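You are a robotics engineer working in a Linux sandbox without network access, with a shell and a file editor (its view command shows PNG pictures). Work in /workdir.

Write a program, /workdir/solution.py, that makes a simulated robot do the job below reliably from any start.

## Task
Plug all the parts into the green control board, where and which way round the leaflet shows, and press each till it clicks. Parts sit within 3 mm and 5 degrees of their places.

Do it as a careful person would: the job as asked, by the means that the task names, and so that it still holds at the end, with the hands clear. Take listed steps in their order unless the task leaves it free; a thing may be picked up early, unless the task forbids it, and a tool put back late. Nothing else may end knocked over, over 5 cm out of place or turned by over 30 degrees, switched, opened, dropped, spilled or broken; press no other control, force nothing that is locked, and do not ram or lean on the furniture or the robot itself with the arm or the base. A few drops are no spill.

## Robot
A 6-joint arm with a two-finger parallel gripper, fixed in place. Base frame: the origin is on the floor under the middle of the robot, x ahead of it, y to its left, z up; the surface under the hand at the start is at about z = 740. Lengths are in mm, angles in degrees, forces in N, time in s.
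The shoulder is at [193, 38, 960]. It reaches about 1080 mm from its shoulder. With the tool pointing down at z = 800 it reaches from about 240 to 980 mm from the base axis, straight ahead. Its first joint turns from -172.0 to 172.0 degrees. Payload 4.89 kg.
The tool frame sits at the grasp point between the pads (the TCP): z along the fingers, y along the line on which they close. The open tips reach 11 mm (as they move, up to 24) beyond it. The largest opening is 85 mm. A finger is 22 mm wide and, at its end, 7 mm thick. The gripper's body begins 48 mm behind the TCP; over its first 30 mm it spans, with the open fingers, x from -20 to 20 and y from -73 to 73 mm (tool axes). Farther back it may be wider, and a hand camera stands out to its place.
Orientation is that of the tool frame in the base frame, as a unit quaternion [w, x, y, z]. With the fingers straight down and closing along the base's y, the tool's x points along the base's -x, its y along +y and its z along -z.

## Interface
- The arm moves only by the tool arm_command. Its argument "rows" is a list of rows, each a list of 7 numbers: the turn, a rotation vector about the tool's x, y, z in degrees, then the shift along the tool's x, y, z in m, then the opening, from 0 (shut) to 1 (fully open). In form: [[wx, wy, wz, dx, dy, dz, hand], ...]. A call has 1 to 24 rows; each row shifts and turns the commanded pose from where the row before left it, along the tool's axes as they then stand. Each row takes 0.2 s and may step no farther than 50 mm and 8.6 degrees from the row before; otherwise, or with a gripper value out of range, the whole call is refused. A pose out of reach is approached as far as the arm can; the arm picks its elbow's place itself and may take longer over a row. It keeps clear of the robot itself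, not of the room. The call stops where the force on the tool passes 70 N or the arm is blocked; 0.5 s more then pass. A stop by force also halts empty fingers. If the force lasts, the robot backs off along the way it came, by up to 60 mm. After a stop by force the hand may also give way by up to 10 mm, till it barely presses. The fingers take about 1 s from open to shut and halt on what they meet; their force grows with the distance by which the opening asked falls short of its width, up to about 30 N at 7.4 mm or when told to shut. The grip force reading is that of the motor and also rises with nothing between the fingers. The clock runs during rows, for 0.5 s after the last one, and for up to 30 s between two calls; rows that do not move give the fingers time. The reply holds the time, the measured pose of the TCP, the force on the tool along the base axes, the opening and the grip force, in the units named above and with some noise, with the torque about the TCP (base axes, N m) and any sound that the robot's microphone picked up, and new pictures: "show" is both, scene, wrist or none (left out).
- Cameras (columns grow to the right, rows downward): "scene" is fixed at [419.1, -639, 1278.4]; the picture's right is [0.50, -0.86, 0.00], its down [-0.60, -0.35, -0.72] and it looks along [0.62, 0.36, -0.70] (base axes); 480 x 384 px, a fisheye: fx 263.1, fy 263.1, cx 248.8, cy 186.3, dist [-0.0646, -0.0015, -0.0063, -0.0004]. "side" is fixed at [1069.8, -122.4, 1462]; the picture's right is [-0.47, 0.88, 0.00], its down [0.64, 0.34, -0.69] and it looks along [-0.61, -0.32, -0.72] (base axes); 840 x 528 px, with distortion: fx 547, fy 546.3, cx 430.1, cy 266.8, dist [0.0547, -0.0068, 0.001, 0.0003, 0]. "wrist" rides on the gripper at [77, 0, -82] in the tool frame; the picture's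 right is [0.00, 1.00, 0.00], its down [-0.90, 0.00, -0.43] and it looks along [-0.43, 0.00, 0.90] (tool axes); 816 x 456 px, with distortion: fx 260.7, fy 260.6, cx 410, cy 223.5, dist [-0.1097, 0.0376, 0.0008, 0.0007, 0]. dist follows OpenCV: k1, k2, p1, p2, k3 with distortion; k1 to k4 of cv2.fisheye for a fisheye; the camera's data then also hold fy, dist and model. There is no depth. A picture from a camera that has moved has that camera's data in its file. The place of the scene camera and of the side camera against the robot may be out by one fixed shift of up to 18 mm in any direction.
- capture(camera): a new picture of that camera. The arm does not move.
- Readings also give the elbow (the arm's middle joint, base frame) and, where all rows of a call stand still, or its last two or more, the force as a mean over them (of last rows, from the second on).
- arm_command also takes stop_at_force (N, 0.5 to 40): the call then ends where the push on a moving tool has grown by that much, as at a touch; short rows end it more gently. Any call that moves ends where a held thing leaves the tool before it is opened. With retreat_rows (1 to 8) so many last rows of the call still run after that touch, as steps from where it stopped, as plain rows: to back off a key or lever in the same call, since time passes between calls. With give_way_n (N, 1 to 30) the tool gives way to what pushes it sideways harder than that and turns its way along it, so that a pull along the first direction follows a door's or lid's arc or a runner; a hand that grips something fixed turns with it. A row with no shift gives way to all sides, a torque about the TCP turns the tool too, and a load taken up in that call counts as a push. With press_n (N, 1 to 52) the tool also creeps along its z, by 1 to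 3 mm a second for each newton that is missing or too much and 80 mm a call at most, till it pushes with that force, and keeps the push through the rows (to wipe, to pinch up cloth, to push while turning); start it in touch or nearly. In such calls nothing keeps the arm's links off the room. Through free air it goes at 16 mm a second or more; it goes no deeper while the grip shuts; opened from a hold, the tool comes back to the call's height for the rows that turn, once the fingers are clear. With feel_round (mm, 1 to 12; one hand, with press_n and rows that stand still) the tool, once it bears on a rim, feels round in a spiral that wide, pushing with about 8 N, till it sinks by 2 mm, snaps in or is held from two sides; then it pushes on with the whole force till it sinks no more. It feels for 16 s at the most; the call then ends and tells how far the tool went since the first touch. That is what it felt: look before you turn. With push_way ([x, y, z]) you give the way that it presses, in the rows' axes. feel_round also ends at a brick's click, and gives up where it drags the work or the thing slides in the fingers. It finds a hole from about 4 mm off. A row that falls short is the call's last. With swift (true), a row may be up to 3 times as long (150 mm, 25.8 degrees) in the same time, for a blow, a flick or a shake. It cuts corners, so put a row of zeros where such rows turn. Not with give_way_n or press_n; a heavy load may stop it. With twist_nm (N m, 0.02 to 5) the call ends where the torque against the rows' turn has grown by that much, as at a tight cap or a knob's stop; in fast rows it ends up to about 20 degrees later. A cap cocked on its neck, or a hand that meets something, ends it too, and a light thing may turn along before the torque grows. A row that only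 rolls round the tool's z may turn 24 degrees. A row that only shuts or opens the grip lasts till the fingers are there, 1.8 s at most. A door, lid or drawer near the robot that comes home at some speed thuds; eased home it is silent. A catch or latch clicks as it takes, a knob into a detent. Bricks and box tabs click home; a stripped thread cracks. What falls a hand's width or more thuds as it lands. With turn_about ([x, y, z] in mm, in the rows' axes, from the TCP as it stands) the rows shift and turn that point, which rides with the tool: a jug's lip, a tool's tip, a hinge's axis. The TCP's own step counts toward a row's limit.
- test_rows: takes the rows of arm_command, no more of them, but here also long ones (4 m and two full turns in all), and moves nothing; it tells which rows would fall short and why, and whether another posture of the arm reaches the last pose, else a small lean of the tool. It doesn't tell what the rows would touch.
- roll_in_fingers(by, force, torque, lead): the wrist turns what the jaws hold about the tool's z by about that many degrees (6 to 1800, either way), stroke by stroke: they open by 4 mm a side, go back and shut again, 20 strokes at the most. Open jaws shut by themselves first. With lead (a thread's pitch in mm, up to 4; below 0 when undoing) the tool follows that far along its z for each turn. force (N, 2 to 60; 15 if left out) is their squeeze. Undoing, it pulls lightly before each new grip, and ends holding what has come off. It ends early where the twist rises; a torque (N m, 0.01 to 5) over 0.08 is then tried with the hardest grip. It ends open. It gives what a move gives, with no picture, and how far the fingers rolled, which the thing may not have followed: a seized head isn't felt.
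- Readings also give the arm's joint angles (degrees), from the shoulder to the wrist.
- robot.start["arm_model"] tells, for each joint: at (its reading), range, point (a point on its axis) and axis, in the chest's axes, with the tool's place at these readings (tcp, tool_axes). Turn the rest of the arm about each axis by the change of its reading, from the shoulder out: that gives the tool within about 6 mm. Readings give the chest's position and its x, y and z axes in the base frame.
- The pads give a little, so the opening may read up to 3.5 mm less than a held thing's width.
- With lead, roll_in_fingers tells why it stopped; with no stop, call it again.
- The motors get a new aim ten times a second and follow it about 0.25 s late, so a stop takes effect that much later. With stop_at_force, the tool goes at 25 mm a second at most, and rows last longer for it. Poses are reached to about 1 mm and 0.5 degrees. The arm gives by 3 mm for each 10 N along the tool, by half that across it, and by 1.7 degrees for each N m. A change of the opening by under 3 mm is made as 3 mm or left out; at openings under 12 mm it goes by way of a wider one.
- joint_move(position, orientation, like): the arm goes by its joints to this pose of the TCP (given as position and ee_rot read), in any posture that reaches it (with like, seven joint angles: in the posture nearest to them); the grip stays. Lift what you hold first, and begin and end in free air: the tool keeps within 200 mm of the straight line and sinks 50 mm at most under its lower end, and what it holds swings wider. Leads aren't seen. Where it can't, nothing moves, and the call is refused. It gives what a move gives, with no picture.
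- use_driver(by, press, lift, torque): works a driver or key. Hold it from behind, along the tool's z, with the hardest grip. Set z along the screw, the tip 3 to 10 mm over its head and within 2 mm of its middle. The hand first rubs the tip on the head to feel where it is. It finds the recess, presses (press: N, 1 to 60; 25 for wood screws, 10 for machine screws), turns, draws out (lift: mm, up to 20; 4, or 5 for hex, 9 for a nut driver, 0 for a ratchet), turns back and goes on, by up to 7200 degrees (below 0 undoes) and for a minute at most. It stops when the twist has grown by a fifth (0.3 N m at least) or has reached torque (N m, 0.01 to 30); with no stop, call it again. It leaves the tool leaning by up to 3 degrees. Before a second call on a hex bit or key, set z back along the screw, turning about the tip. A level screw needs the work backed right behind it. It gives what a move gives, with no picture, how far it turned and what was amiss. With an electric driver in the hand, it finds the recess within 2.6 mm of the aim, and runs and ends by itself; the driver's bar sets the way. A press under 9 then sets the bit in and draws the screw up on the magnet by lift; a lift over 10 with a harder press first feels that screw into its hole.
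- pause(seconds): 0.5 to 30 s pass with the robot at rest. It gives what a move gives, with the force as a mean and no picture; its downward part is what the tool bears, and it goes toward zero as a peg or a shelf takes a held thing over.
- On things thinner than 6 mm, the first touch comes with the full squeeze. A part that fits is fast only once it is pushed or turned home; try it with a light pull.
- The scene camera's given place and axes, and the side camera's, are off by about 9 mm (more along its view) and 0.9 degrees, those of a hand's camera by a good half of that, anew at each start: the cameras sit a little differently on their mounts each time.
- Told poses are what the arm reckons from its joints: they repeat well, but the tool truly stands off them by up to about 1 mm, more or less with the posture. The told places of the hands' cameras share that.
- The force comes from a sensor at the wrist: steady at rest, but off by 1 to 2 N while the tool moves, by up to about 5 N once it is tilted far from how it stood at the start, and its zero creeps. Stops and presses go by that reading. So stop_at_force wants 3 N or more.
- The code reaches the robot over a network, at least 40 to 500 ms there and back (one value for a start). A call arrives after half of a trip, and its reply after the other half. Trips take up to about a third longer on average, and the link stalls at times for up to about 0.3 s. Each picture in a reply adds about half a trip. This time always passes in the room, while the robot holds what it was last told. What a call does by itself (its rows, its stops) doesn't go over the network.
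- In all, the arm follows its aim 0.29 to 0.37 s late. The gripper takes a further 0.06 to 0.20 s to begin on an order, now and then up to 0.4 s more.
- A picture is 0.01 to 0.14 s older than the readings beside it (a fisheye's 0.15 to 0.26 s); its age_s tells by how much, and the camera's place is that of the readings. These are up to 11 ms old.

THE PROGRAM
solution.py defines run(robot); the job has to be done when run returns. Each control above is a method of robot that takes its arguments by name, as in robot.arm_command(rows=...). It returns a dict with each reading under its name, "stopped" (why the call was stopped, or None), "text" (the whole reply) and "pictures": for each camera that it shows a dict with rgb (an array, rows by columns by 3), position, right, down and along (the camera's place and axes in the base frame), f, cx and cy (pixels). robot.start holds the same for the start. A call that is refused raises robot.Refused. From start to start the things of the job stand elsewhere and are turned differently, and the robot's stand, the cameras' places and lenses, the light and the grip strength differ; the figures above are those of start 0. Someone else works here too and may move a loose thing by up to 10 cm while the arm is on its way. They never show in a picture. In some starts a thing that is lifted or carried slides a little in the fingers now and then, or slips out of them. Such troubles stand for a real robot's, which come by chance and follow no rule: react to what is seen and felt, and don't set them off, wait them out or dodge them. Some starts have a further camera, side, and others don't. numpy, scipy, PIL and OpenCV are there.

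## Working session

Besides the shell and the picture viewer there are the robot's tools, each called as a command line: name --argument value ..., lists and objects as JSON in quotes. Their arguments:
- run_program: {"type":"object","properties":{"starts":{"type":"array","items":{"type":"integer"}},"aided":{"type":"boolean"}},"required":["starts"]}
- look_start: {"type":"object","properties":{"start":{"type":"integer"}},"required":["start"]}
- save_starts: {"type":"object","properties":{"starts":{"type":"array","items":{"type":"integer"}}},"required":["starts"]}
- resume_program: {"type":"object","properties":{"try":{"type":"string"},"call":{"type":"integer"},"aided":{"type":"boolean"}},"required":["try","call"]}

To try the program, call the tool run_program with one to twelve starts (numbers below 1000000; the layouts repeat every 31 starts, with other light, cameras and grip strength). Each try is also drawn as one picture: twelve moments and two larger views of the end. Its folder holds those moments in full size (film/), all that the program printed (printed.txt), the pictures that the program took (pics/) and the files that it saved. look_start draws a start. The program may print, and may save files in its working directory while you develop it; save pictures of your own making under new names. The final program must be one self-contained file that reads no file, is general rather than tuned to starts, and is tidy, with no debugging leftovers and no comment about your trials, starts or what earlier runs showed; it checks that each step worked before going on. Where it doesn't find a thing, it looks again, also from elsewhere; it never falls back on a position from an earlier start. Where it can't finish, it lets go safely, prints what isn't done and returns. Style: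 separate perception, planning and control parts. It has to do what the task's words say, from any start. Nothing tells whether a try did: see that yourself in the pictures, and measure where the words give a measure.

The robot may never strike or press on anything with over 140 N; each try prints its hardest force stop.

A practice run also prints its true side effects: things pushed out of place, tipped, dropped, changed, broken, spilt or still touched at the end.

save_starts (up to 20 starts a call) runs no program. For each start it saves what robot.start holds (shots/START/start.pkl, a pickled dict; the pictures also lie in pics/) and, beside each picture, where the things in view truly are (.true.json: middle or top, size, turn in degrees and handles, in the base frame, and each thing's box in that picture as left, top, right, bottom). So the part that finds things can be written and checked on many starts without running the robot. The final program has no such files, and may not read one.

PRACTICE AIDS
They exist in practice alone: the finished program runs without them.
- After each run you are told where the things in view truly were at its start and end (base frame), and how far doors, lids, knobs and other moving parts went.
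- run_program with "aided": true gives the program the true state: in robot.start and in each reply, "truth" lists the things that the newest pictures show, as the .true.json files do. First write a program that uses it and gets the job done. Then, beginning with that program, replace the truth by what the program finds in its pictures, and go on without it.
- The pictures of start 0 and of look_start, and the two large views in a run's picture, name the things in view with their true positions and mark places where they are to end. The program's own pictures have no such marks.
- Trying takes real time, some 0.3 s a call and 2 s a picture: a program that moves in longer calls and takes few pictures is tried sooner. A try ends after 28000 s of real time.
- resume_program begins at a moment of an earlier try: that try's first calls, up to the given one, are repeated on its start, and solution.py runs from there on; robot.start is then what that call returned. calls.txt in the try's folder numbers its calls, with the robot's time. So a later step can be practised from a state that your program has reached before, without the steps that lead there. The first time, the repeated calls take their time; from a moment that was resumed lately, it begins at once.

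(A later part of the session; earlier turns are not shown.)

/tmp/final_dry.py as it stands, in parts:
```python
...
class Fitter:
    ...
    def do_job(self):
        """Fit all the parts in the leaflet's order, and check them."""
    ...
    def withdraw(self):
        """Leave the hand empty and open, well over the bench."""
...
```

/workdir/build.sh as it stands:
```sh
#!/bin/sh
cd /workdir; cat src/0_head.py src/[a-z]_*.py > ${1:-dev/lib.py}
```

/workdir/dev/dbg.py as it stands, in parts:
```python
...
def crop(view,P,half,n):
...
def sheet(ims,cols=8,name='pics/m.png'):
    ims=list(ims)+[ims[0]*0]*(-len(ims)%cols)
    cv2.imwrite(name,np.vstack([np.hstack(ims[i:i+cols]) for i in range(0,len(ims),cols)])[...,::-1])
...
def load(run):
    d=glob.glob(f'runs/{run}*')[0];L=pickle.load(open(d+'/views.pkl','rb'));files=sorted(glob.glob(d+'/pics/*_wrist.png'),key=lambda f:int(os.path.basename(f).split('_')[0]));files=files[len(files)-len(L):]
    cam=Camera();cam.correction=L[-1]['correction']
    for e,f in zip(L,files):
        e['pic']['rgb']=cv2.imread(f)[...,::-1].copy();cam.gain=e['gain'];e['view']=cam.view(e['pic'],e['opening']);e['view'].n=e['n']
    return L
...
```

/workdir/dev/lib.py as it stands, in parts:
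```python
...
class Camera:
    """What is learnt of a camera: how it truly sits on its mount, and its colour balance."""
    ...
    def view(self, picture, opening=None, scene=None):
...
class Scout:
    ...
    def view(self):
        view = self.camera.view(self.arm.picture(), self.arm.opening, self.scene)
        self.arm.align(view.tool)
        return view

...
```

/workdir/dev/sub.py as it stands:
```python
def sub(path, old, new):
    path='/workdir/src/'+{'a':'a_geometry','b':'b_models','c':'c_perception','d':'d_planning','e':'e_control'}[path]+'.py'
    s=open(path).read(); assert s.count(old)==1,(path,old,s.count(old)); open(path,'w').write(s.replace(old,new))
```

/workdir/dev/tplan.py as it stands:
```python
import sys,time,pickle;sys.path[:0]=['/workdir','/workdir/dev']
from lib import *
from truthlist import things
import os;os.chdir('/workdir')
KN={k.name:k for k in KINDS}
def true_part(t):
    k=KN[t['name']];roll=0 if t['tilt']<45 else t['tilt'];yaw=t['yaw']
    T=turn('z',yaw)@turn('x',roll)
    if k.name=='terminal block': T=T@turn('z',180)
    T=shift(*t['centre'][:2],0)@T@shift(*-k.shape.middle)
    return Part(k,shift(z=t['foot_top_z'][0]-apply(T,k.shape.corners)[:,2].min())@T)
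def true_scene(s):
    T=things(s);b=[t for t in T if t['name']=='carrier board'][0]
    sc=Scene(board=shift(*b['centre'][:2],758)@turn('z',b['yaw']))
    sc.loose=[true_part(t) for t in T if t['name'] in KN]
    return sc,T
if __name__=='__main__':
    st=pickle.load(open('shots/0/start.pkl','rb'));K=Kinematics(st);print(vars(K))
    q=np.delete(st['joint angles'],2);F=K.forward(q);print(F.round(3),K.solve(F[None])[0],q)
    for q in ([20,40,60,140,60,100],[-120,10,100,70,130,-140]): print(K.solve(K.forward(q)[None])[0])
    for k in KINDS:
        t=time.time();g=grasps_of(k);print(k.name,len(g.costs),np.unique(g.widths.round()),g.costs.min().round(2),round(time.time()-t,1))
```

```bash
cd /workdir && python3 - <<'EOF'
import sys
sys.path.insert(0,'/workdir/dev')
from sub import sub
sub('e', """    fitter.do_job()
    fitter.withdraw()
""", """    try:
        fitter.do_job()
    except Exception as error:  # whatever has happened, the hand must still let go safely
        print(f"The job was broken off: {error!r}")
    fitter.withdraw()
""")
EOF
python3 dev/final.py /tmp/final_dry.py; grep -n -i -E "trial|start [0-9]|earlier run|debug|todo|note\(|pickle|open\(|truth" /tmp/final_dry.py; sed -n 24,245p /tmp/final_dry.py
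```

```text
lines 2722 over 100: 0 over 110: 0
unused def run
540:    def is_open(self, points):
813:    counted = scene.is_open(points)
1154:    seen &= scene.is_open(points) & (norm(points - view.origin, axis=-1) < view.lens.focal[0] / 0.5)
1387:            trials = best + np.array(list(product(*ranges)))
1388:            slides = shift(*self.middle) @ turn("y", trials[:, 0]) @ shift(*-self.middle)
1389:            moves = trials[:, 1:] @ [across, along]
1393:            chosen = (scores - oddness - 0.012 * np.abs(trials[:, 0])).argmax()
1394:            best = trials[chosen]
2260:        grid, spots, visited = grid[scene.is_open(grid)], [], []
from scipy.spatial.transform import Rotation


# ======================================================================================
# Geometry: poses, convex solids, the camera
# ======================================================================================

UP = np.array([0.0, 0.0, 1.0])


def pose(rotation, position=(0, 0, 0)):
    out = np.eye(4)
    out[:3, :3], out[:3, 3] = rotation, position
    return out


def shift(x=0.0, y=0.0, z=0.0):
    return pose(np.eye(3), (x, y, z))


def turn(axis, degrees):
    """A turn about "x", "y" or "z"; a stack of poses for an array of angles."""
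    i, j = {"x": (1, 2), "y": (2, 0), "z": (0, 1)}[axis]
    angles = np.radians(degrees)
    out = np.tile(np.eye(4), (*np.shape(angles), 1, 1))
    out[..., i, i] = out[..., j, j] = np.cos(angles)
    out[..., j, i], out[..., i, j] = np.sin(angles), -np.sin(angles)
    return out


def turned_about(point, rotation):
    return shift(*point) @ rotation @ shift(*-np.asarray(point))


def twist(vector):
    """Pose from a rotation vector (degrees) followed by a shift (mm)."""
    return pose(cv2.Rodrigues(np.radians(np.asarray(vector[:3], float)))[0], vector[3:6])


def untwist(transform):
    angles = Rotation.from_matrix(transform[:3, :3]).as_rotvec()
    return np.r_[np.degrees(angles), transform[:3, 3]]


def inverse(transform):
    rotation = transform[:3, :3].T
    return pose(rotation, -rotation @ transform[:3, 3])


def apply(transform, points):
    return np.asarray(points, float) @ transform[:3, :3].T + transform[:3, 3]


def spread(transforms, points):
    """The points as each of several poses places them."""
    return points @ transforms[:, :3, :3].transpose(0, 2, 1) + transforms[:, None, :3, 3]


def blend(start, end, share):
    """The pose that lies this share of the straight way from start to end."""
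    return start @ twist(untwist(inverse(start) @ end) * share)


def gap(first, second):
    """Distance (mm) and angle (degrees) between two poses."""
    step = untwist(inverse(first) @ second)
    return norm(step[3:]), norm(step[:3])


def unit(vectors):
    vectors = np.asarray(vectors, float)
    return vectors / np.maximum(norm(vectors, axis=-1, keepdims=True), 1e-9)


def angle_between(first, second):
    return np.degrees(np.arccos(np.clip((unit(first) * unit(second)).sum(-1), -1, 1)))


def plane_grid(half_size, cell):
    """Points of the plane z = 0 round the origin: rows run along y, columns along x."""
    x, y = np.meshgrid(*[np.arange(-round(half / cell), round(half / cell) + 1) * cell
                         for half in np.broadcast_to(half_size, 2)])
    return np.stack([x, y, 0 * x], -1)


def solve_robustly(residuals, start, rounds=8, scale=2.0, exact=0):
    """Gauss-Newton on whitened residuals; but for the last exact ones, outliers count less."""
    values = np.array(start, float)
    for _ in range(rounds):
        error = residuals(values)
        jacobian = np.array([(residuals(values + 1e-3 * axis) - error) / 1e-3
                             for axis in np.eye(len(values))])
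        weights = 1 / np.sqrt(1 + (error / scale) ** 2)
        weights[len(weights) - exact:] = 1
        weighted = jacobian * weights
        normal = weighted @ jacobian.T + 1e-6 * np.eye(len(values))
        step = np.linalg.solve(normal, -weighted @ error)
        values += step
        if np.abs(step).max() < 2e-3:
            break
    return values


class Solid:
    """A convex solid of one colour, spanned between two polygons with as many corners."""

    def __init__(self, lower, upper, colour):
        self.lower, self.upper = np.array(lower, float), np.array(upper, float)
        self.colour = colour
        self.corners = np.vstack([self.lower, self.upper])

    def moved(self, transform):
        return Solid(apply(transform, self.lower), apply(transform, self.upper), self.colour)

    def planes(self):
        lower, upper = self.lower, self.upper
        caps = [np.cross(ring[1] - ring[0], ring[2] - ring[1]) for ring in (lower, upper)]
        normals = unit(np.vstack([np.cross(np.roll(lower, -1, 0) - lower, upper - lower), *caps]))
        anchors = np.vstack([lower, lower[:1], upper[:1]])
        normals *= np.sign(((anchors - self.corners.mean(0)) * normals).sum(1))[:, None]
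        return np.c_[normals, (normals * anchors).sum(1)]

    def edges(self):
        starts = np.vstack([self.lower, self.upper, self.lower])
        ends = np.vstack([np.roll(self.lower, -1, 0), np.roll(self.upper, -1, 0), self.upper])
        return starts, ends


def box(length, width, z0, z1, colour, x=0.0, y=0.0, taper=0.0):
    """An upright box; its lower face is drawn in by taper on every side (the upper if negative)."""
    signs = np.array([(-1, -1), (1, -1), (1, 1), (-1, 1)])
    rings = [np.c_[signs * (length / 2 - inset, width / 2 - inset) + (x, y), np.full(4, z)]
             for z, inset in ((z0, max(taper, 0)), (z1, max(-taper, 0)))]
    return Solid(*rings, colour)


def cylinder(diameter, z0, z1, colour, x=0.0, y=0.0, taper=0.0):
    sides = 20 if diameter > 8 else 10
    angles = (np.arange(sides) + 0.5) * 2 * np.pi / sides
    circle = np.c_[np.cos(angles), np.sin(angles)] * (1 + (np.pi / sides) ** 2 / 3)
    rings = [np.c_[circle * (diameter / 2 - inset) + (x, y), np.full(sides, z)]
             for z, inset in ((z0, max(taper, 0)), (z1, max(-taper, 0)))]
    return Solid(*rings, colour)


class Shape:
    """A union of convex solids that can be ray-cast and measured against."""

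    def __init__(self, solids, spacing=1.3):
        self.solids, self.spacing = list(solids), spacing
        planes = [solid.planes() for solid in self.solids]
        self.planes = np.vstack(planes).astype(np.float32)
        self.firsts = np.cumsum([0] + [len(p) for p in planes[:-1]])
        self.colours = np.array([COLOURS.index(solid.colour) for solid in self.solids])
        self.corners = np.vstack([solid.corners for solid in self.solids])
        self.low, self.high = self.corners.min(0), self.corners.max(0)
        self.middle = (self.low + self.high) / 2
        self.radius = norm(self.corners - self.middle, axis=1).max()

    @cached_property
    def edge_samples(self):
        """Points along all edges, and the edges' directions there."""
        points, tangents = [], []
        for solid in self.solids:
            for start, end in zip(*solid.edges()):
                count = int(round(norm(end - start) / self.spacing))
                shares = (np.arange(count) + 0.5) / max(count, 1)
                points.append(start + shares[:, None] * (end - start))
                tangents.append(np.tile(unit(end - start), (count, 1)))
        return np.vstack(points), np.vstack(tangents)

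    def cast(self, origin, rays):
        """Distance to the first hit of each unit ray (inf if none), and the solid that it hits."""
        slope = self.planes[:, :3] @ np.asarray(rays, np.float32).T
        slope[slope == 0] = 1e-9
        reach = (self.planes[:, 3] - self.planes[:, :3] @ np.float32(origin))[:, None] / slope
        enter = np.maximum.reduceat(np.where(slope < 0, reach, -np.inf), self.firsts)
        leave = np.minimum.reduceat(np.where(slope > 0, reach, np.inf), self.firsts)
        enter[(enter > leave) | (enter < 0)] = np.inf
        return enter.min(0), enter.argmin(0)

    def distance(self, points):
        """A lower bound of each point's distance from the shape; negative inside."""
        heights = self.planes[:, :3] @ np.asarray(points, np.float32).T - self.planes[:, 3:]
        return np.maximum.reduceat(heights, self.firsts).min(0)


class Lens:
    """Projection of a pinhole camera with OpenCV distortion, or of a fisheye."""

    def __init__(self, picture):
        self.focal = np.array([picture["f"], picture.get("fy", picture["f"])], float)
        self.centre = np.array([picture["cx"], picture["cy"]], float)
        self.dist = np.array(picture.get("dist", np.zeros(5)), float)
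        self.fisheye = picture.get("model") == "fisheye"
        self.size = np.array(picture["rgb"].shape[1::-1])

    def _distort(self, flat):
        r2 = (flat ** 2).sum(-1, keepdims=True)
        if self.fisheye:
            radius = np.sqrt(r2) + 1e-9
            angle = np.arctan(radius)
            return flat / radius * angle * np.polyval(np.r_[self.dist[3::-1], 1], angle ** 2)
        k1, k2, p1, p2, k3 = np.r_[self.dist, 0][:5]
        skew = 2 * (flat * (p2, p1)).sum(-1, keepdims=True)
        return flat * (1 + r2 * (k1 + r2 * (k2 + r2 * k3)) + skew) + r2 * (p2, p1)

    def project(self, points):
        """Pixels of points in camera axes; those behind or far aside land outside the picture."""
        flat = points[..., :2] / np.maximum(points[..., 2:], 1e-3)
        wide = (flat ** 2).sum(-1, keepdims=True) > (30 if self.fisheye else 4.5)
        return np.where(wide, -1e3, self._distort(np.clip(flat, -6, 6)) * self.focal + self.centre)

    def rays(self, pixels):
        target = (np.asarray(pixels, float) - self.centre) / self.focal
        flat = target.copy()
        for _ in range(12):
            flat += 0.8 * (target - self._distort(flat))
        return unit(np.concatenate([flat, np.ones_like(flat[..., :1])], -1))


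# ======================================================================================
```

```bash
cd /workdir && sed -i 's/\btrials\b/poses/g' /dev/null; grep -n "trials" src/c_perception.py; sed -n '/def locate/,/^$/p' src/c_perception.py | grep -n "guess"; sed -i 's/\btrials\b/guesses/g' src/c_perception.py; python3 dev/final.py; ./build.sh; sed -n '/^class Imprint/,/^# =====/p' solution.py
```

```text
840:            trials = best + np.array(list(product(*ranges)))
841:            slides = shift(*self.middle) @ turn("y", trials[:, 0]) @ shift(*-self.middle)
842:            moves = trials[:, 1:] @ [across, along]
846:            chosen = (scores - oddness - 0.012 * np.abs(trials[:, 0])).argmax()
847:            best = trials[chosen]
lines 2722 over 100: 0 over 110: 0
unused def run
class Imprint:
    """The edges that a part showed when it had just been grasped, to tell later how it has slid."""

    def __init__(self, shape, in_tool, view):
        at = view.tool @ in_tool
        corners = view.pixels(apply(at, shape.corners))
        low = np.maximum(np.int32(corners.min(0)) - 3, 0)
        high = np.minimum(np.int32(corners.max(0)) + 4, view.lens.size)
        pixels = np.stack(np.meshgrid(*map(np.arange, low, high)), -1)
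        rays = view.lens.rays(pixels) @ view.pose[:3, :3].T
        depths = first_hits([(shape, at)], view.origin, view.origin + rays.reshape(-1, 3))[0]
        depths = cv2.erode(depths.reshape(rays.shape[:2]).clip(0, 1e3), np.ones((4, 4)))
        edges = edge_field(view)[pixels[..., 1], pixels[..., 0]]
        chosen = (depths < 999) & (np.abs(edges) > 0.25) & (pixels[..., 0] % 2 == 0)
        self.points = apply(inverse(view.tool), view.origin + rays[chosen] * depths[chosen, None])
        self.edges, self.in_tool = edges[chosen], in_tool
        self.middle, self.up = apply(in_tool, shape.middle), view.tool[2, :3]

    def locate(self, view):
        """The part's pose in the tool's frame now, and how well the view agrees with that.

        Between the pads it can turn about the tool's y, and slide across or along the line of
        sight. Where the view leaves a doubt, the slide is taken to be downward.
        """
        along = unit((self.middle - CAMERA[:3, 3]) * (1, 0, 1))
        across = np.cross((0, 1, 0), along)
        up = unit((self.up + view.tool[2, :3]) * (1, 0, 1))
        best = np.zeros(3)
        for steps, counts in (((10, 0.5, 3), (3, 30, 4)), ((2, 0.15, 0.7), (4, 8, 4))):
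            ranges = [np.arange(-count, count + 1) * step for step, count in zip(steps, counts)]
            guesses = best + np.array(list(product(*ranges)))
            slides = shift(*self.middle) @ turn("y", guesses[:, 0]) @ shift(*-self.middle)
            moves = guesses[:, 1:] @ [across, along]
            slides[:, :3, 3] += moves
            scores = self.agreement(view, slides)
            oddness = 0.012 * np.hypot(0.4 * moves @ up, norm(np.cross(moves, up), axis=1))
            chosen = (scores - oddness - 0.012 * np.abs(guesses[:, 0])).argmax()
            best = guesses[chosen]
        return slides[chosen] @ self.in_tool, scores[chosen]

    def agreement(self, view, slides):
        """For each slide, how well the view shows the edges again; 1 if just as they were."""
        field = edge_field(view)
        field = np.float32(np.dstack([field.real, field.imag]))
        scores = []
        for first in range(0, len(slides), 500):
            to_camera = inverse(view.pose) @ view.tool @ slides[first:first + 500]
            pixels = np.float32(view.lens.project(spread(to_camera, self.points)))
            found = cv2.remap(field, pixels[..., 0], pixels[..., 1], cv2.INTER_LINEAR)
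            scores.append(found[..., 0] @ self.edges.real + found[..., 1] @ self.edges.imag)
        return np.concatenate(scores) / (np.abs(self.edges) ** 2).sum()


# ======================================================================================
sed: couldn't edit /dev/null: not a regular file
```

run_program --starts '[80,81,82,83,84,85,86,87,88,89,90,91]'

```text
start 80: the program ran to its end; ended at 1257 s after 564 calls; force stops 0; side effects: none; picture: runs/030_start80/film.png
truly, at the start (base frame, mm): carrier board middle [738.0, -503.0, 759.0], turned 174.0 degrees; processor module middle [904.0, -502.0, 749.0], turned -21.0 degrees; motor driver middle [591.0, -396.0, 751.0], turned 59.0 degrees; motor driver middle [582.0, -278.0, 751.0], turned 15.0 degrees; radio module middle [888.0, -353.0, 749.0], turned -6.0 degrees; relay middle [575.0, -481.0, 748.0], turned 106.0 degrees; relay middle [558.0, -330.0, 748.0], turned -158.0 degrees; terminal block middle [941.0, -456.0, 746.0], turned -159.0 degrees; terminal block middle [883.0, -295.0, 746.0], turned 161.0 degrees; blade fuse middle [516.0, -331.0, 743.0], turned 147.0 degrees; display module middle [972.0, -349.0, 749.0], turned 63.0 degrees; buzzer middle [928.0, -270.0, 749.0], turned -94.0 degrees; distance sensor middle [787.0, -296.0, 747.0], turned -117.0 degrees; speed knob middle [526.0, -620.0, 748.0], turned 48.0 degrees; yellow plug middle [280.0, -326.0, 766.0], turned 0.0 degrees; yellow lead middle [383.0, -346.0, 748.0]
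truly, at the end (base frame, mm): carrier board middle [738.0, -503.0, 759.0], turned 174.0 degrees; processor module middle [752.0, -504.0, 767.0], turned 174.0 degrees; motor driver middle [698.0, -498.0, 768.0], turned 173.0 degrees; motor driver middle [660.0, -494.0, 768.0], turned 174.0 degrees; radio module middle [811.0, -511.0, 771.0], turned 174.0 degrees; relay middle [691.0, -546.0, 769.0], turned -7.0 degrees; relay middle [655.0, -542.0, 769.0], turned -6.0 degrees; terminal block middle [768.0, -554.0, 768.0], turned -6.0 degrees; terminal block middle [808.0, -559.0, 768.0], turned -7.0 degrees; blade fuse middle [730.0, -550.0, 767.0], turned -6.0 degrees; display module middle [770.0, -462.0, 767.0], turned 174.0 degrees; buzzer middle [820.0, -465.0, 766.0], turned 158.0 degrees; distance sensor middle [673.0, -450.0, 772.0], turned 173.0 degrees; speed knob middle [721.0, -455.0, 774.0], turned 116.0 degrees; parts holder middle [740.0, -356.0, 748.0], turned -180.0 degrees; control board leaflet middle [720.0, -751.0, 873.0], turned -178.0 degrees
blade fuse: the part can't be set there as it is now held
buzzer: the part isn't where it was seen
All the parts are plugged in.

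start 81: the program ran to its end; ended at 1124 s after 571 calls; force stops 0; side effects: none; picture: runs/030_start81/film.png
truly, at the start (base frame, mm): carrier board middle [482.0, -545.0, 759.0], turned -178.0 degrees; processor module middle [669.0, -524.0, 749.0], turned -178.0 degrees; motor driver middle [283.0, -627.0, 751.0], turned -20.0 degrees; motor driver middle [281.0, -580.0, 751.0], turned -158.0 degrees; radio module middle [699.0, -397.0, 749.0], turned -102.0 degrees; relay middle [268.0, -360.0, 748.0], turned 174.0 degrees; relay middle [288.0, -672.0, 748.0], turned 60.0 degrees; terminal block middle [297.0, -410.0, 746.0], turned -53.0 degrees; terminal block middle [663.0, -646.0, 746.0], turned 52.0 degrees; blade fuse middle [613.0, -667.0, 743.0], turned 58.0 degrees; display module middle [561.0, -329.0, 749.0], turned -32.0 degrees; buzzer middle [706.0, -642.0, 749.0], turned -44.0 degrees; distance sensor middle [645.0, -410.0, 747.0], turned -88.0 degrees; speed knob middle [513.0, -663.0, 748.0], turned 30.0 degrees; yellow lead middle [133.0, -396.0, 748.0]; blue lead middle [132.0, -476.0, 748.0]
truly, at the end (base frame, mm): carrier board middle [481.0, -545.0, 759.0], turned -177.0 degrees; processor module middle [496.0, -544.0, 767.0], turned -177.0 degrees; motor driver middle [403.0, -548.0, 768.0], turned -177.0 degrees; motor driver middle [441.0, -546.0, 768.0], turned -177.0 degrees; radio module middle [555.0, -541.0, 771.0], turned -178.0 degrees; relay middle [442.0, -594.0, 769.0], turned -178.0 degrees; relay middle [406.0, -596.0, 769.0], turned 3.0 degrees; terminal block middle [559.0, -589.0, 768.0], turned 2.0 degrees; terminal block middle [519.0, -591.0, 768.0], turned 3.0 degrees;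 blade fuse middle [481.0, -593.0, 767.0], turned 3.0 degrees; display module middle [507.0, -499.0, 767.0], turned -177.0 degrees; buzzer middle [557.0, -495.0, 766.0], turned -83.0 degrees; distance sensor middle [409.0, -502.0, 772.0], turned -178.0 degrees; speed knob middle [457.0, -500.0, 774.0], turned 113.0 degrees; control board leaflet middle [469.0, -809.0, 873.0], turned -178.0 degrees; parts holder middle [490.0, -406.0, 748.0], turned -180.0 degrees
All the parts are plugged in.

start 82: the program ran to its end; ended at 870 s after 453 calls; force stops 0; side effects: none; picture: runs/030_start82/film.png
truly, at the start (base frame, mm): carrier board middle [746.0, -110.0, 759.0], turned -90.0 degrees; processor module middle [758.0, 58.0, 749.0], turned 84.0 degrees; motor driver middle [671.0, -283.0, 751.0], turned -122.0 degrees; motor driver middle [825.0, -309.0, 751.0], turned -19.0 degrees; radio module middle [536.0, -11.0, 749.0], turned -18.0 degrees; relay middle [643.0, -361.0, 748.0], turned -90.0 degrees; relay middle [525.0, -289.0, 748.0], turned -115.0 degrees; terminal block middle [603.0, -276.0, 751.0], turned 17.0 degrees; terminal block middle [557.0, -222.0, 746.0], turned 60.0 degrees; blade fuse middle [828.0, 53.0, 743.0], turned -168.0 degrees; display module middle [691.0, 39.0, 749.0], turned 41.0 degrees; buzzer middle [550.0, -122.0, 749.0], turned -22.0 degrees; distance sensor middle [592.0, 9.0, 747.0], turned 100.0 degrees; speed knob middle [744.0, -317.0, 748.0], turned -105.0 degrees; yellow lead middle [596.0, -467.0, 748.0]; parts holder middle [616.0, -176.0, 748.0], turned -93.0 degrees
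truly, at the end (base frame, mm): carrier board middle [745.0, -110.0, 759.0], turned -90.0 degrees; processor module middle [746.0, -96.0, 767.0], turned -90.0 degrees; motor driver middle [745.0, -188.0, 768.0], turned -90.0 degrees; motor driver middle [745.0, -150.0, 768.0], turned -90.0 degrees; radio module middle [746.0, -36.0, 771.0], turned -91.0 degrees; relay middle [793.0, -153.0, 769.0], turned 90.0 degrees; relay middle [793.0, -189.0, 769.0], turned 90.0 degrees; terminal block middle [794.0, -35.0, 768.0], turned 90.0 degrees; terminal block middle [794.0, -75.0, 768.0], turned 89.0 degrees; blade fuse middle [793.0, -114.0, 767.0], turned 90.0 degrees; display module middle [702.0, -82.0, 767.0], turned -90.0 degrees; buzzer middle [700.0, -32.0, 766.0], turned 14.0 degrees; distance sensor middle [700.0, -180.0, 772.0], turned -90.0 degrees; speed knob middle [699.0, -132.0, 774.0], turned -156.0 degrees; parts holder middle [616.0, -176.0, 748.0], turned -93.0 degrees; control board leaflet middle [1025.0, -143.0, 873.0], turned -95.0 degrees
processor module: the part isn't where it was seen
All the parts are plugged in.

start 83: the program ran to its end; ended at 942 s after 495 calls; force stops 0; side effects: none; picture: runs/030_start83/film.png
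truly, at the start (base frame, mm): carrier board middle [724.0, -480.0, 759.0], turned -179.0 degrees; processor module middle [919.0, -488.0, 749.0], turned -126.0 degrees; motor driver middle [583.0, -298.0, 751.0], turned 87.0 degrees; motor driver middle [554.0, -428.0, 751.0], turned -141.0 degrees; radio module middle [936.0, -556.0, 749.0], turned -154.0 degrees; relay middle [593.0, -597.0, 748.0], turned -85.0 degrees; relay middle [513.0, -497.0, 748.0], turned -34.0 degrees; terminal block middle [905.0, -330.0, 746.0], turned -126.0 degrees; terminal block middle [684.0, -303.0, 746.0], turned 89.0 degrees; blade fuse middle [683.0, -615.0, 743.0], turned 13.0 degrees; display module middle [776.0, -291.0, 749.0], turned 131.0 degrees; buzzer middle [642.0, -275.0, 749.0], turned 174.0 degrees; distance sensor middle [526.0, -309.0, 747.0], turned -93.0 degrees; speed knob middle [641.0, -599.0, 748.0], turned -61.0 degrees; motor test rig middle [105.0, -466.0, 768.0], turned -180.0 degrees; wiring chart middle [105.0, -775.0, 873.0], turned 180.0 degrees
truly, at the end (base frame, mm): carrier board middle [724.0, -480.0, 759.0], turned -179.0 degrees; processor module middle [739.0, -480.0, 767.0], turned -179.0 degrees; motor driver middle [646.0, -482.0, 768.0], turned -179.0 degrees; motor driver middle [684.0, -481.0, 768.0], turned -179.0 degrees; radio module middle [798.0, -478.0, 771.0], turned -179.0 degrees; relay middle [683.0, -529.0, 769.0], turned 1.0 degrees; relay middle [647.0, -530.0, 769.0], turned 1.0 degrees; terminal block middle [801.0, -526.0, 768.0], turned 1.0 degrees; terminal block middle [761.0, -527.0, 768.0], turned 1.0 degrees; blade fuse middle [722.0, -528.0, 767.0], turned 1.0 degrees; display module middle [751.0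, -435.0, 767.0], turned -179.0 degrees; buzzer middle [801.0, -432.0, 766.0], turned 115.0 degrees; distance sensor middle [653.0, -436.0, 772.0], turned -179.0 degrees; speed knob middle [701.0, -435.0, 774.0], turned 15.0 degrees; parts holder middle [740.0, -356.0, 748.0], turned -180.0 degrees; control board leaflet middle [697.0, -757.0, 873.0], turned -175.0 degrees
All the parts are plugged in.

start 84: the program ran to its end; ended at 1256 s after 551 calls; force stops 0; side effects: none; picture: runs/030_start84/film.png
truly, at the start (base frame, mm): carrier board middle [446.0, 640.0, 759.0], turned -90.0 degrees; processor module middle [242.0, 693.0, 749.0], turned -168.0 degrees; motor driver middle [567.0, 662.0, 751.0], turned -73.0 degrees; motor driver middle [353.0, 484.0, 751.0], turned -17.0 degrees; radio module middle [359.0, 792.0, 749.0], turned 161.0 degrees; relay middle [258.0, 783.0, 748.0], turned 0.0 degrees; relay middle [455.0, 415.0, 748.0], turned 77.0 degrees; terminal block middle [472.0, 846.0, 746.0], turned -114.0 degrees; terminal block middle [481.0, 468.0, 746.0], turned 20.0 degrees; blade fuse middle [492.0, 789.0, 743.0], turned 141.0 degrees; display module middle [234.0, 511.0, 749.0], turned 104.0 degrees; buzzer middle [251.0, 823.0, 749.0], turned 57.0 degrees; distance sensor middle [248.0, 614.0, 747.0], turned -140.0 degrees; speed knob middle [391.0, 427.0, 748.0], turned -86.0 degrees; parts holder middle [306.0, 640.0, 748.0], turned -90.0 degrees; yellow lead middle [296.0, 283.0, 748.0]
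truly, at the end (base frame, mm): carrier board middle [446.0, 640.0, 759.0], turned -90.0 degrees; processor module middle [446.0, 655.0, 767.0], turned -90.0 degrees; motor driver middle [446.0, 600.0, 768.0], turned -90.0 degrees; motor driver middle [446.0, 562.0, 768.0], turned -90.0 degrees; radio module middle [446.0, 714.0, 771.0], turned -90.0 degrees; relay middle [494.0, 598.0, 769.0], turned 90.0 degrees; relay middle [494.0, 562.0, 769.0], turned 90.0 degrees; terminal block middle [494.0, 676.0, 768.0], turned 90.0 degrees; terminal block middle [494.0, 716.0, 768.0], turned 90.0 degrees; blade fuse middle [494.0, 637.0, 767.0], turned 90.0 degrees; display module middle [402.0, 668.0, 767.0], turned -90.0 degrees; buzzer middle [400.0, 718.0, 766.0], turned -2.0 degrees; distance sensor middle [400.0, 570.0, 772.0], turned -90.0 degrees; speed knob middle [400.0, 618.0, 774.0], turned -24.0 degrees; control board leaflet middle [712.0, 599.0, 873.0], turned -96.0 degrees; parts holder middle [306.0, 640.0, 748.0], turned -90.0 degrees
relay: the part has slipped out of the fingers
All the parts are plugged in.

start 85: the program ran to its end; ended at 1421 s after 645 calls; force stops 0; side effects: none; picture: runs/030_start85/film.png
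truly, at the start (base frame, mm): carrier board middle [752.0, -527.0, 759.0], turned -177.0 degrees; processor module middle [626.0, -336.0, 749.0], turned 27.0 degrees; motor driver middle [506.0, -483.0, 751.0], turned 155.0 degrees; motor driver middle [535.0, -583.0, 751.0], turned 176.0 degrees; radio module middle [957.0, -436.0, 749.0], turned 102.0 degrees; relay middle [564.0, -447.0, 748.0], turned 175.0 degrees; relay middle [550.0, -355.0, 748.0], turned -148.0 degrees; terminal block middle [912.0, -625.0, 746.0], turned 27.0 degrees; terminal block middle [691.0, -648.0, 746.0], turned 70.0 degrees; blade fuse middle [901.0, -381.0, 743.0], turned 116.0 degrees; display module middle [924.0, -507.0, 749.0], turned -46.0 degrees; buzzer middle [915.0, -332.0, 749.0], turned -52.0 degrees; distance sensor middle [763.0, -334.0, 747.0], turned -119.0 degrees; speed knob middle [578.0, -515.0, 748.0], turned 31.0 degrees
truly, at the end (base frame, mm): carrier board middle [751.0, -526.0, 759.0], turned -177.0 degrees; processor module middle [766.0, -525.0, 767.0], turned -177.0 degrees; motor driver middle [674.0, -531.0, 768.0], turned -177.0 degrees; motor driver middle [711.0, -529.0, 768.0], turned -177.0 degrees; radio module middle [825.0, -522.0, 771.0], turned -177.0 degrees; relay middle [712.0, -577.0, 769.0], turned 3.0 degrees; relay middle [676.0, -579.0, 769.0], turned 3.0 degrees; terminal block middle [830.0, -570.0, 768.0], turned 3.0 degrees; terminal block middle [790.0, -572.0, 768.0], turned 3.0 degrees; blade fuse middle [751.0, -574.0, 767.0], turned 3.0 degrees; display module middle [777.0, -481.0, 767.0], turned -177.0 degrees; buzzer middle [827.0, -476.0, 766.0], turned -64.0 degrees; distance sensor middle [679.0, -485.0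, 772.0], turned -177.0 degrees; speed knob middle [727.0, -482.0, 774.0], turned 87.0 degrees; parts holder middle [740.0, -407.0, 748.0], turned -180.0 degrees; control board leaflet middle [737.0, -824.0, 873.0], turned 176.0 degrees
motor driver: the fingers closed to 0.0 mm, not 17.8
All the parts are plugged in.

start 86: the program ran to its end; ended at 951 s after 468 calls; force stops 0; side effects: none; picture: runs/030_start86/film.png
truly, at the start (base frame, mm): carrier board middle [634.0, -530.0, 759.0], turned 176.0 degrees; processor module middle [797.0, -504.0, 749.0], turned -39.0 degrees; motor driver middle [413.0, -361.0, 751.0], turned 55.0 degrees; motor driver middle [482.0, -638.0, 751.0], turned 49.0 degrees; radio module middle [777.0, -348.0, 749.0], turned -84.0 degrees; relay middle [406.0, -451.0, 748.0], turned 19.0 degrees; relay middle [632.0, -658.0, 748.0], turned -121.0 degrees; terminal block middle [450.0, -539.0, 746.0], turned -167.0 degrees; terminal block middle [782.0, -567.0, 746.0], turned -55.0 degrees; blade fuse middle [728.0, -348.0, 743.0], turned 159.0 degrees; display module middle [872.0, -424.0, 749.0], turned -155.0 degrees; buzzer middle [497.0, -360.0, 749.0], turned 57.0 degrees; distance sensor middle [602.0, -347.0, 747.0], turned -76.0 degrees; speed knob middle [484.0, -441.0, 748.0], turned 149.0 degrees
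truly, at the end (base frame, mm): carrier board middle [634.0, -529.0, 759.0], turned 176.0 degrees; processor module middle [649.0, -530.0, 767.0], turned 176.0 degrees; motor driver middle [594.0, -527.0, 768.0], turned 176.0 degrees; motor driver middle [556.0, -524.0, 768.0], turned 176.0 degrees; radio module middle [708.0, -534.0, 771.0], turned 176.0 degrees; relay middle [553.0, -572.0, 769.0], turned -4.0 degrees; relay middle [589.0, -574.0, 769.0], turned -4.0 degrees; terminal block middle [706.0, -582.0, 768.0], turned -4.0 degrees; terminal block middle [667.0, -580.0, 768.0], turned 176.0 degrees; blade fuse middle [628.0, -577.0, 767.0], turned -4.0 degrees; display module middle [665.0, -487.0, 767.0], turned 176.0 degrees; buzzer middle [715.0, -489.0, 766.0], turned 8.0 degrees; distance sensor middle [567.0, -479.0, 772.0], turned 176.0 degrees; speed knob middle [615.0, -482.0, 774.0], turned 175.0 degrees; parts holder middle [640.0, -406.0, 748.0], turned -180.0 degrees; control board leaflet middle [589.0, -819.0, 873.0], turned -178.0 degrees
All the parts are plugged in.

start 87: the program ran to its end; ended at 991 s after 535 calls; force stops 0; side effects: none; picture: runs/030_start87/film.png
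truly, at the start (base frame, mm): carrier board middle [583.0, -492.0, 759.0], turned -177.0 degrees; processor module middle [739.0, -508.0, 749.0], turned -16.0 degrees; motor driver middle [757.0, -354.0, 751.0], turned -73.0 degrees; motor driver middle [410.0, -429.0, 751.0], turned 129.0 degrees; radio module middle [736.0, -432.0, 749.0], turned 97.0 degrees; relay middle [432.0, -309.0, 748.0], turned -152.0 degrees; relay middle [386.0, -353.0, 748.0], turned 166.0 degrees; terminal block middle [525.0, -352.0, 751.0], turned 73.0 degrees; terminal block middle [660.0, -608.0, 746.0], turned 73.0 degrees; blade fuse middle [767.0, -302.0, 743.0], turned 161.0 degrees; display module middle [794.0, -423.0, 749.0], turned 8.0 degrees; buzzer middle [733.0, -590.0, 749.0], turned 148.0 degrees; distance sensor middle [480.0, -289.0, 747.0], turned 103.0 degrees; speed knob middle [371.0, -493.0, 748.0], turned 34.0 degrees; parts holder middle [578.0, -354.0, 748.0], turned 177.0 degrees
truly, at the end (base frame, mm): carrier board middle [582.0, -492.0, 759.0], turned -177.0 degrees; processor module middle [597.0, -491.0, 767.0], turned -177.0 degrees; motor driver middle [543.0, -494.0, 768.0], turned -177.0 degrees; motor driver middle [505.0, -496.0, 768.0], turned -177.0 degrees; radio module middle [656.0, -487.0, 771.0], turned -176.0 degrees; relay middle [507.0, -544.0, 769.0], turned 3.0 degrees; relay middle [543.0, -542.0, 769.0], turned 3.0 degrees; terminal block middle [621.0, -538.0, 768.0], turned 4.0 degrees; terminal block middle [661.0, -535.0, 768.0], turned 3.0 degrees; blade fuse middle [582.0, -540.0, 767.0], turned 4.0 degrees; display module middle [608.0, -446.0, 767.0], turned -177.0 degrees; buzzer middle [658.0, -441.0, 766.0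], turned 109.0 degrees; distance sensor middle [510.0, -450.0, 772.0], turned -176.0 degrees; speed knob middle [558.0, -447.0, 774.0], turned 107.0 degrees; control board leaflet middle [604.0, -741.0, 873.0], turned -179.0 degrees; parts holder middle [578.0, -354.0, 748.0], turned 177.0 degrees
distance sensor: the part gives way in the fingers
All the parts are plugged in.

start 88: the program ran to its end; ended at 974 s after 474 calls; force stops 0; side effects: none; picture: runs/030_start88/film.png
truly, at the start (base frame, mm): carrier board middle [475.0, 589.0, 759.0], turned -89.0 degrees; processor module middle [413.0, 741.0, 749.0], turned 41.0 degrees; motor driver middle [285.0, 517.0, 751.0], turned 2.0 degrees; motor driver middle [335.0, 503.0, 751.0], turned -91.0 degrees; radio module middle [243.0, 806.0, 749.0], turned 120.0 degrees; relay middle [336.0, 399.0, 748.0], turned 63.0 degrees; relay middle [293.0, 458.0, 748.0], turned -157.0 degrees; terminal block middle [348.0, 646.0, 751.0], turned 52.0 degrees; terminal block middle [226.0, 682.0, 746.0], turned -116.0 degrees; blade fuse middle [363.0, 552.0, 743.0], turned 178.0 degrees; display module middle [285.0, 869.0, 749.0], turned -42.0 degrees; buzzer middle [441.0, 862.0, 749.0], turned 60.0 degrees; distance sensor middle [491.0, 421.0, 747.0], turned -28.0 degrees; speed knob middle [529.0, 822.0, 748.0], turned -1.0 degrees; red lead middle [536.0, 283.0, 748.0]; black lead middle [456.0, 283.0, 748.0]
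truly, at the end (base frame, mm): carrier board middle [475.0, 589.0, 759.0], turned -89.0 degrees; processor module middle [474.0, 603.0, 767.0], turned -89.0 degrees; motor driver middle [476.0, 511.0, 768.0], turned -89.0 degrees; motor driver middle [475.0, 549.0, 768.0], turned -89.0 degrees; radio module middle [473.0, 663.0, 771.0], turned -89.0 degrees; relay middle [523.0, 548.0, 769.0], turned 91.0 degrees; relay middle [524.0, 512.0, 769.0], turned 91.0 degrees; terminal block middle [521.0, 666.0, 768.0], turned -89.0 degrees; terminal block middle [522.0, 626.0, 768.0], turned 91.0 degrees; blade fuse middle [522.0, 587.0, 767.0], turned 91.0 degrees; display module middle [430.0, 616.0, 767.0], turned -89.0 degrees; buzzer middle [427.0, 666.0, 766.0], turned -36.0 degrees; distance sensor middle [431.0, 518.0, 772.0], turned -89.0 degrees; speed knob middle [429.0, 566.0, 774.0], turned 22.0 degrees; control board leaflet middle [718.0, 603.0, 873.0], turned -85.0 degrees; parts holder middle [325.0, 705.0, 748.0], turned -82.0 degrees
terminal block: the part has slipped out of the fingers
All the parts are plugged in.

start 89: the program ran to its end; ended at 1025 s after 538 calls; force stops 0; side effects: none; picture: runs/030_start89/film.png
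truly, at the start (base frame, mm): carrier board middle [772.0, -511.0, 759.0], turned -88.0 degrees; processor module middle [953.0, -377.0, 749.0], turned 72.0 degrees; motor driver middle [639.0, -315.0, 751.0], turned 141.0 degrees; motor driver middle [748.0, -278.0, 751.0], turned 24.0 degrees; radio module middle [646.0, -492.0, 749.0], turned 127.0 degrees; relay middle [809.0, -275.0, 748.0], turned 143.0 degrees; relay middle [596.0, -541.0, 748.0], turned 145.0 degrees; terminal block middle [947.0, -295.0, 746.0], turned -37.0 degrees; terminal block middle [890.0, -279.0, 746.0], turned -92.0 degrees; blade fuse middle [648.0, -437.0, 743.0], turned 6.0 degrees; display module middle [933.0, -495.0, 749.0], turned -134.0 degrees; buzzer middle [947.0, -555.0, 749.0], turned -103.0 degrees; distance sensor middle [573.0, -359.0, 747.0], turned -20.0 degrees; speed knob middle [565.0, -433.0, 748.0], turned -158.0 degrees; yellow lead middle [433.0, -346.0, 748.0]; yellow plug middle [330.0, -326.0, 766.0], turned 0.0 degrees
truly, at the end (base frame, mm): carrier board middle [772.0, -511.0, 759.0], turned -88.0 degrees; processor module middle [771.0, -496.0, 767.0], turned -88.0 degrees; motor driver middle [773.0, -551.0, 768.0], turned -88.0 degrees; motor driver middle [775.0, -589.0, 768.0], turned -88.0 degrees; radio module middle [769.0, -437.0, 771.0], turned -88.0 degrees; relay middle [823.0, -587.0, 769.0], turned 92.0 degrees; relay middle [821.0, -551.0, 769.0], turned 93.0 degrees; terminal block middle [817.0, -433.0, 768.0], turned 93.0 degrees; terminal block middle [819.0, -473.0, 768.0], turned -88.0 degrees; blade fuse middle [820.0, -512.0, 767.0], turned 92.0 degrees; display module middle [727.0, -485.0, 767.0], turned -88.0 degrees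; buzzer middle [723.0, -435.0, 766.0], turned -89.0 degrees; distance sensor middle [729.0, -583.0, 772.0], turned -88.0 degrees; speed knob middle [727.0, -535.0, 774.0], turned 166.0 degrees; parts holder middle [790.0, -356.0, 748.0], turned 180.0 degrees; control board leaflet middle [749.0, -766.0, 873.0], turned 172.0 degrees
terminal block: the part has slipped out of the fingers
All the parts are plugged in.

start 90: the program ran to its end; ended at 989 s after 469 calls; force stops 0; side effects: none; picture: runs/030_start90/film.png
truly, at the start (base frame, mm): carrier board middle [442.0, 629.0, 759.0], turned -95.0 degrees; processor module middle [501.0, 796.0, 749.0], turned -27.0 degrees; motor driver middle [460.0, 353.0, 751.0], turned -58.0 degrees; motor driver middle [491.0, 452.0, 751.0], turned 14.0 degrees; radio module middle [233.0, 703.0, 749.0], turned -21.0 degrees; relay middle [248.0, 638.0, 748.0], turned -177.0 degrees; relay middle [249.0, 521.0, 748.0], turned -21.0 degrees; terminal block middle [243.0, 404.0, 746.0], turned 101.0 degrees; terminal block middle [564.0, 620.0, 746.0], turned -41.0 degrees; blade fuse middle [288.0, 789.0, 743.0], turned -29.0 degrees; display module middle [369.0, 406.0, 749.0], turned -6.0 degrees; buzzer middle [422.0, 784.0, 749.0], turned 70.0 degrees; distance sensor middle [350.0, 337.0, 747.0], turned 1.0 degrees; speed knob middle [562.0, 787.0, 748.0], turned 55.0 degrees; parts holder middle [306.0, 590.0, 748.0], turned -90.0 degrees
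truly, at the end (base frame, mm): carrier board middle [442.0, 628.0, 759.0], turned -95.0 degrees; processor module middle [443.0, 643.0, 767.0], turned -94.0 degrees; motor driver middle [436.0, 550.0, 768.0], turned -95.0 degrees; motor driver middle [439.0, 588.0, 768.0], turned -95.0 degrees; radio module middle [448.0, 702.0, 771.0], turned -94.0 degrees; relay middle [484.0, 546.0, 769.0], turned 86.0 degrees; relay middle [486.0, 582.0, 769.0], turned 85.0 degrees; terminal block middle [496.0, 700.0, 768.0], turned 85.0 degrees; terminal block middle [493.0, 660.0, 768.0], turned 85.0 degrees; blade fuse middle [489.0, 621.0, 767.0], turned 86.0 degrees; display module middle [400.0, 659.0, 767.0], turned -95.0 degrees; buzzer middle [402.0, 709.0, 766.0], turned -10.0 degrees; distance sensor middle [391.0, 562.0, 772.0], turned -94.0 degrees; speed knob middle [394.0, 610.0, 774.0], turned 97.0 degrees; control board leaflet middle [696.0, 579.0, 873.0], turned -92.0 degrees; parts holder middle [306.0, 590.0, 748.0], turned -90.0 degrees
All the parts are plugged in.

start 91: the program ran to its end; ended at 1098 s after 508 calls; force stops 0; side effects: none; picture: runs/030_start91/film.png
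truly, at the start (base frame, mm): carrier board middle [640.0, -596.0, 759.0], turned -180.0 degrees; processor module middle [801.0, -650.0, 749.0], turned -23.0 degrees; motor driver middle [714.0, -390.0, 751.0], turned 89.0 degrees; motor driver middle [451.0, -488.0, 751.0], turned 57.0 degrees; radio module middle [636.0, -705.0, 749.0], turned -105.0 degrees; relay middle [480.0, -420.0, 748.0], turned 30.0 degrees; relay middle [487.0, -535.0, 748.0], turned -65.0 degrees; terminal block middle [618.0, -400.0, 746.0], turned 140.0 degrees; terminal block middle [789.0, -395.0, 746.0], turned 167.0 degrees; blade fuse middle [332.0, -526.0, 743.0], turned -171.0 degrees; display module middle [803.0, -452.0, 749.0], turned 113.0 degrees; buzzer middle [831.0, -539.0, 749.0], turned 88.0 degrees; distance sensor middle [473.0, -594.0, 747.0], turned 43.0 degrees; speed knob middle [685.0, -713.0, 748.0], turned 114.0 degrees
truly, at the end (base frame, mm): carrier board middle [640.0, -595.0, 759.0], turned 180.0 degrees; processor module middle [654.0, -595.0, 767.0], turned 180.0 degrees; motor driver middle [562.0, -595.0, 768.0], turned 180.0 degrees; motor driver middle [600.0, -595.0, 768.0], turned 180.0 degrees; radio module middle [714.0, -595.0, 771.0], turned 179.0 degrees; relay middle [562.0, -643.0, 769.0], turned 0.0 degrees; relay middle [598.0, -643.0, 769.0], turned -1.0 degrees; terminal block middle [716.0, -643.0, 768.0], turned 0.0 degrees; terminal block middle [676.0, -643.0, 768.0], turned 0.0 degrees; blade fuse middle [637.0, -643.0, 767.0], turned 0.0 degrees; display module middle [668.0, -551.0, 767.0], turned 180.0 degrees; buzzer middle [718.0, -549.0, 766.0], turned 25.0 degrees; distance sensor middle [570.0, -550.0, 772.0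], turned 180.0 degrees; speed knob middle [618.0, -549.0, 774.0], turned 27.0 degrees; parts holder middle [640.0, -456.0, 748.0], turned -180.0 degrees; control board leaflet middle [580.0, -844.0, 873.0], turned -179.0 degrees
All the parts are plugged in.
```

```bash
cd /workdir && cat > dev/t52.py <<'EOF'
import numpy as np
# board x y yaw; then cpu, driver x2, radio, relay x2, terminal x2, fuse, display, buzzer, sensor, knob: x y z yaw
D={
80:"738 -503 174;752 -504 767 174;698 -498 768 173;660 -494 768 174;811 -511 771 174;691 -546 769 -7;655 -542 769 -6;768 -554 768 -6;808 -559 768 -7;730 -550 767 -6;770 -462 767 174;820 -465 766 0;673 -450 772 173;721 -455 774 0",
81:"481 -545 -177;496 -544 767 -177;403 -548 768 -177;441 -546 768 -177;555 -541 771 -178;442 -594 769 -178;406 -596 769 3;559 -589 768 2;519 -591 768 3;481 -593 767 3;507 -499 767 -177;557 -495 766 0;409 -502 772 -178;457 -500 774 0",
82:"745 -110 -90;746 -96 767 -90;745 -188 768 -90;745 -150 768 -90;746 -36 771 -91;793 -153 769 90;793 -189 769 90;794 -35 768 90;794 -75 768 89;793 -114 767 90;702 -82 767 -90;700 -32 766 0;700 -180 772 -90;699 -132 774 0",
83:"724 -480 -179;739 -480 767 -179;646 -482 768 -179;684 -481 768 -179;798 -478 771 -179;683 -529 769 1;647 -530 769 1;801 -526 768 1;761 -527 768 1;722 -528 767 1;751 -435 767 -179;801 -432 766 0;653 -436 772 -179;701 -435 774 0",
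84:"446 640 -90;446 655 767 -90;446 600 768 -90;446 562 768 -90;446 714 771 -90;494 598 769 90;494 562 769 90;494 676 768 90;494 716 768 90;494 637 767 90;402 668 767 -90;400 718 766 0;400 570 772 -90;400 618 774 0",
85:"751 -526 -177;766 -525 767 -177;674 -531 768 -177;711 -529 768 -177;825 -522 771 -177;712 -577 769 3;676 -579 769 3;830 -570 768 3;790 -572 768 3;751 -574 767 3;777 -481 767 -177;827 -476 766 0;679 -485 772 -177;727 -482 774 0",
86:"634 -529 176;649 -530 767 176;594 -527 768 176;556 -524 768 176;708 -534 771 176;553 -572 769 -4;589 -574 769 -4;706 -582 768 -4;667 -580 768 176;628 -577 767 -4;665 -487 767 176;715 -489 766 0;567 -479 772 176;615 -482 774 0",
87:"582 -492 -177;597 -491 767 -177;543 -494 768 -177;505 -496 768 -177;656 -487 771 -176;507 -544 769 3;543 -542 769 3;621 -538 768 4;661 -535 768 3;582 -540 767 4;608 -446 767 -177;658 -441 766 0;510 -450 772 -176;558 -447 774 0",
88:"475 589 -89;474 603 767 -89;476 511 768 -89;475 549 768 -89;473 663 771 -89;523 548 769 91;524 512 769 91;521 666 768 -89;522 626 768 91;522 587 767 91;430 616 767 -89;427 666 766 0;431 518 772 -89;429 566 774 0",
89:"772 -511 -88;771 -496 767 -88;773 -551 768 -88;775 -589 768 -88;769 -437 771 -88;823 -587 769 92;821 -551 769 93;817 -433 768 93;819 -473 768 -88;820 -512 767 92;727 -485 767 -88;723 -435 766 0;729 -583 772 -88;727 -535 774 0",
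90:"442 628 -95;443 643 767 -94;436 550 768 -95;439 588 768 -95;448 702 771 -94;484 546 769 86;486 582 769 85;496 700 768 85;493 660 768 85;489 621 767 86;400 659 767 -95;402 709 766 0;391 562 772 -94;394 610 774 0",
91:"640 -595 180;654 -595 767 180;562 -595 768 180;600 -595 768 180;714 -595 771 179;562 -643 769 0;598 -643 769 -1;716 -643 768 0;676 -643 768 0;637 -643 767 0;668 -551 767 180;718 -549 766 0;570 -550 772 180;618 -549 774 0"}
S=[([(-14,0)],767,360),([(40,0),(78,0)],768,360),([(40,0),(78,0)],768,360),([(-74,0)],771,360),*[([(42,48),(78,48)],769,180)]*2,*[([(-76,48),(-36,48)],768,180)]*2,([(3,48)],767,180),([(-28,-44)],767,360),([(-78,-46)],766,0),([(70,-46)],772,360),([(22,-46)],774,0)]
for s,t in D.items():
    r=[np.array(x.split(),float) for x in t.split(';')];b=r[0];a=np.radians(b[2]);R=np.array([[np.cos(a),-np.sin(a)],[np.sin(a),np.cos(a)]])
    d=[min(np.linalg.norm(np.r_[(p[:2]-b[:2])@R-q,p[2]-z]) for q in seats) for p,(seats,z,m) in zip(r[1:],S)]
    an=[abs((p[3]-b[2]+m/2)%m-m/2) for p,(seats,z,m) in zip(r[1:],S) if m]
    print(s,'worst offset %.1f mm, worst angle %.0f'%(max(d),max(an)))
EOF
python3 dev/t52.py; ls runs/030_start88/pics | sort -n | tail -6; ls runs/030_start81/pics | sort -n | tail -6
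```

```text
80 worst offset 0.9 mm, worst angle 1
81 worst offset 1.2 mm, worst angle 1
82 worst offset 1.4 mm, worst angle 1
83 worst offset 1.0 mm, worst angle 0
84 worst offset 1.0 mm, worst angle 0
85 worst offset 1.3 mm, worst angle 0
86 worst offset 1.0 mm, worst angle 0
87 worst offset 1.1 mm, worst angle 1
88 worst offset 1.1 mm, worst angle 0
89 worst offset 1.1 mm, worst angle 1
90 worst offset 1.2 mm, worst angle 1
91 worst offset 1.0 mm, worst angle 1
522_wrist.json
522_wrist.png
524_wrist.json
524_wrist.png
526_wrist.json
526_wrist.png
620_wrist.json
620_wrist.png
622_wrist.json
622_wrist.png
625_wrist.json
625_wrist.png
```

```bash
cd /workdir && cat > dev/t53.py <<'EOF'
from dbg import *
ims=[]
for run,P in (('030_start88',(521.5,646,768)),('030_start81',(424,-595,769))):
    files=sorted(glob.glob(f'runs/{run}/pics/*_wrist.png'),key=lambda f:int(os.path.basename(f).split('_')[0]))
    for f in files[-5:-1]:
        pic=json.load(open(f[:-3]+'json'));pic['rgb']=cv2.imread(f)[...,::-1].copy()
        if 'f' not in pic: print(pic.keys())
        v=Camera().view(pic);ims.append(crop(v,P,42,380)[0])
sheet(ims,4)
EOF
python3 dev/t53.py; cat runs/030_start88/pics/526_wrist.json | head -c 600
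```

```text
{"position": [475.0, 591.1, 1056.7], "right": [0.7048, 0.7094, -0.0063], "down": [0.6862, -0.6794, 0.26], "along": [0.1801, -0.1875, -0.9656], "f": 260.7, "cx": 410.0, "cy": 223.5, "fy": 260.6, "dist": [-0.1097, 0.0376, 0.0008, 0.0007, 0], "model": "radial", "age_s": 0.031}
```

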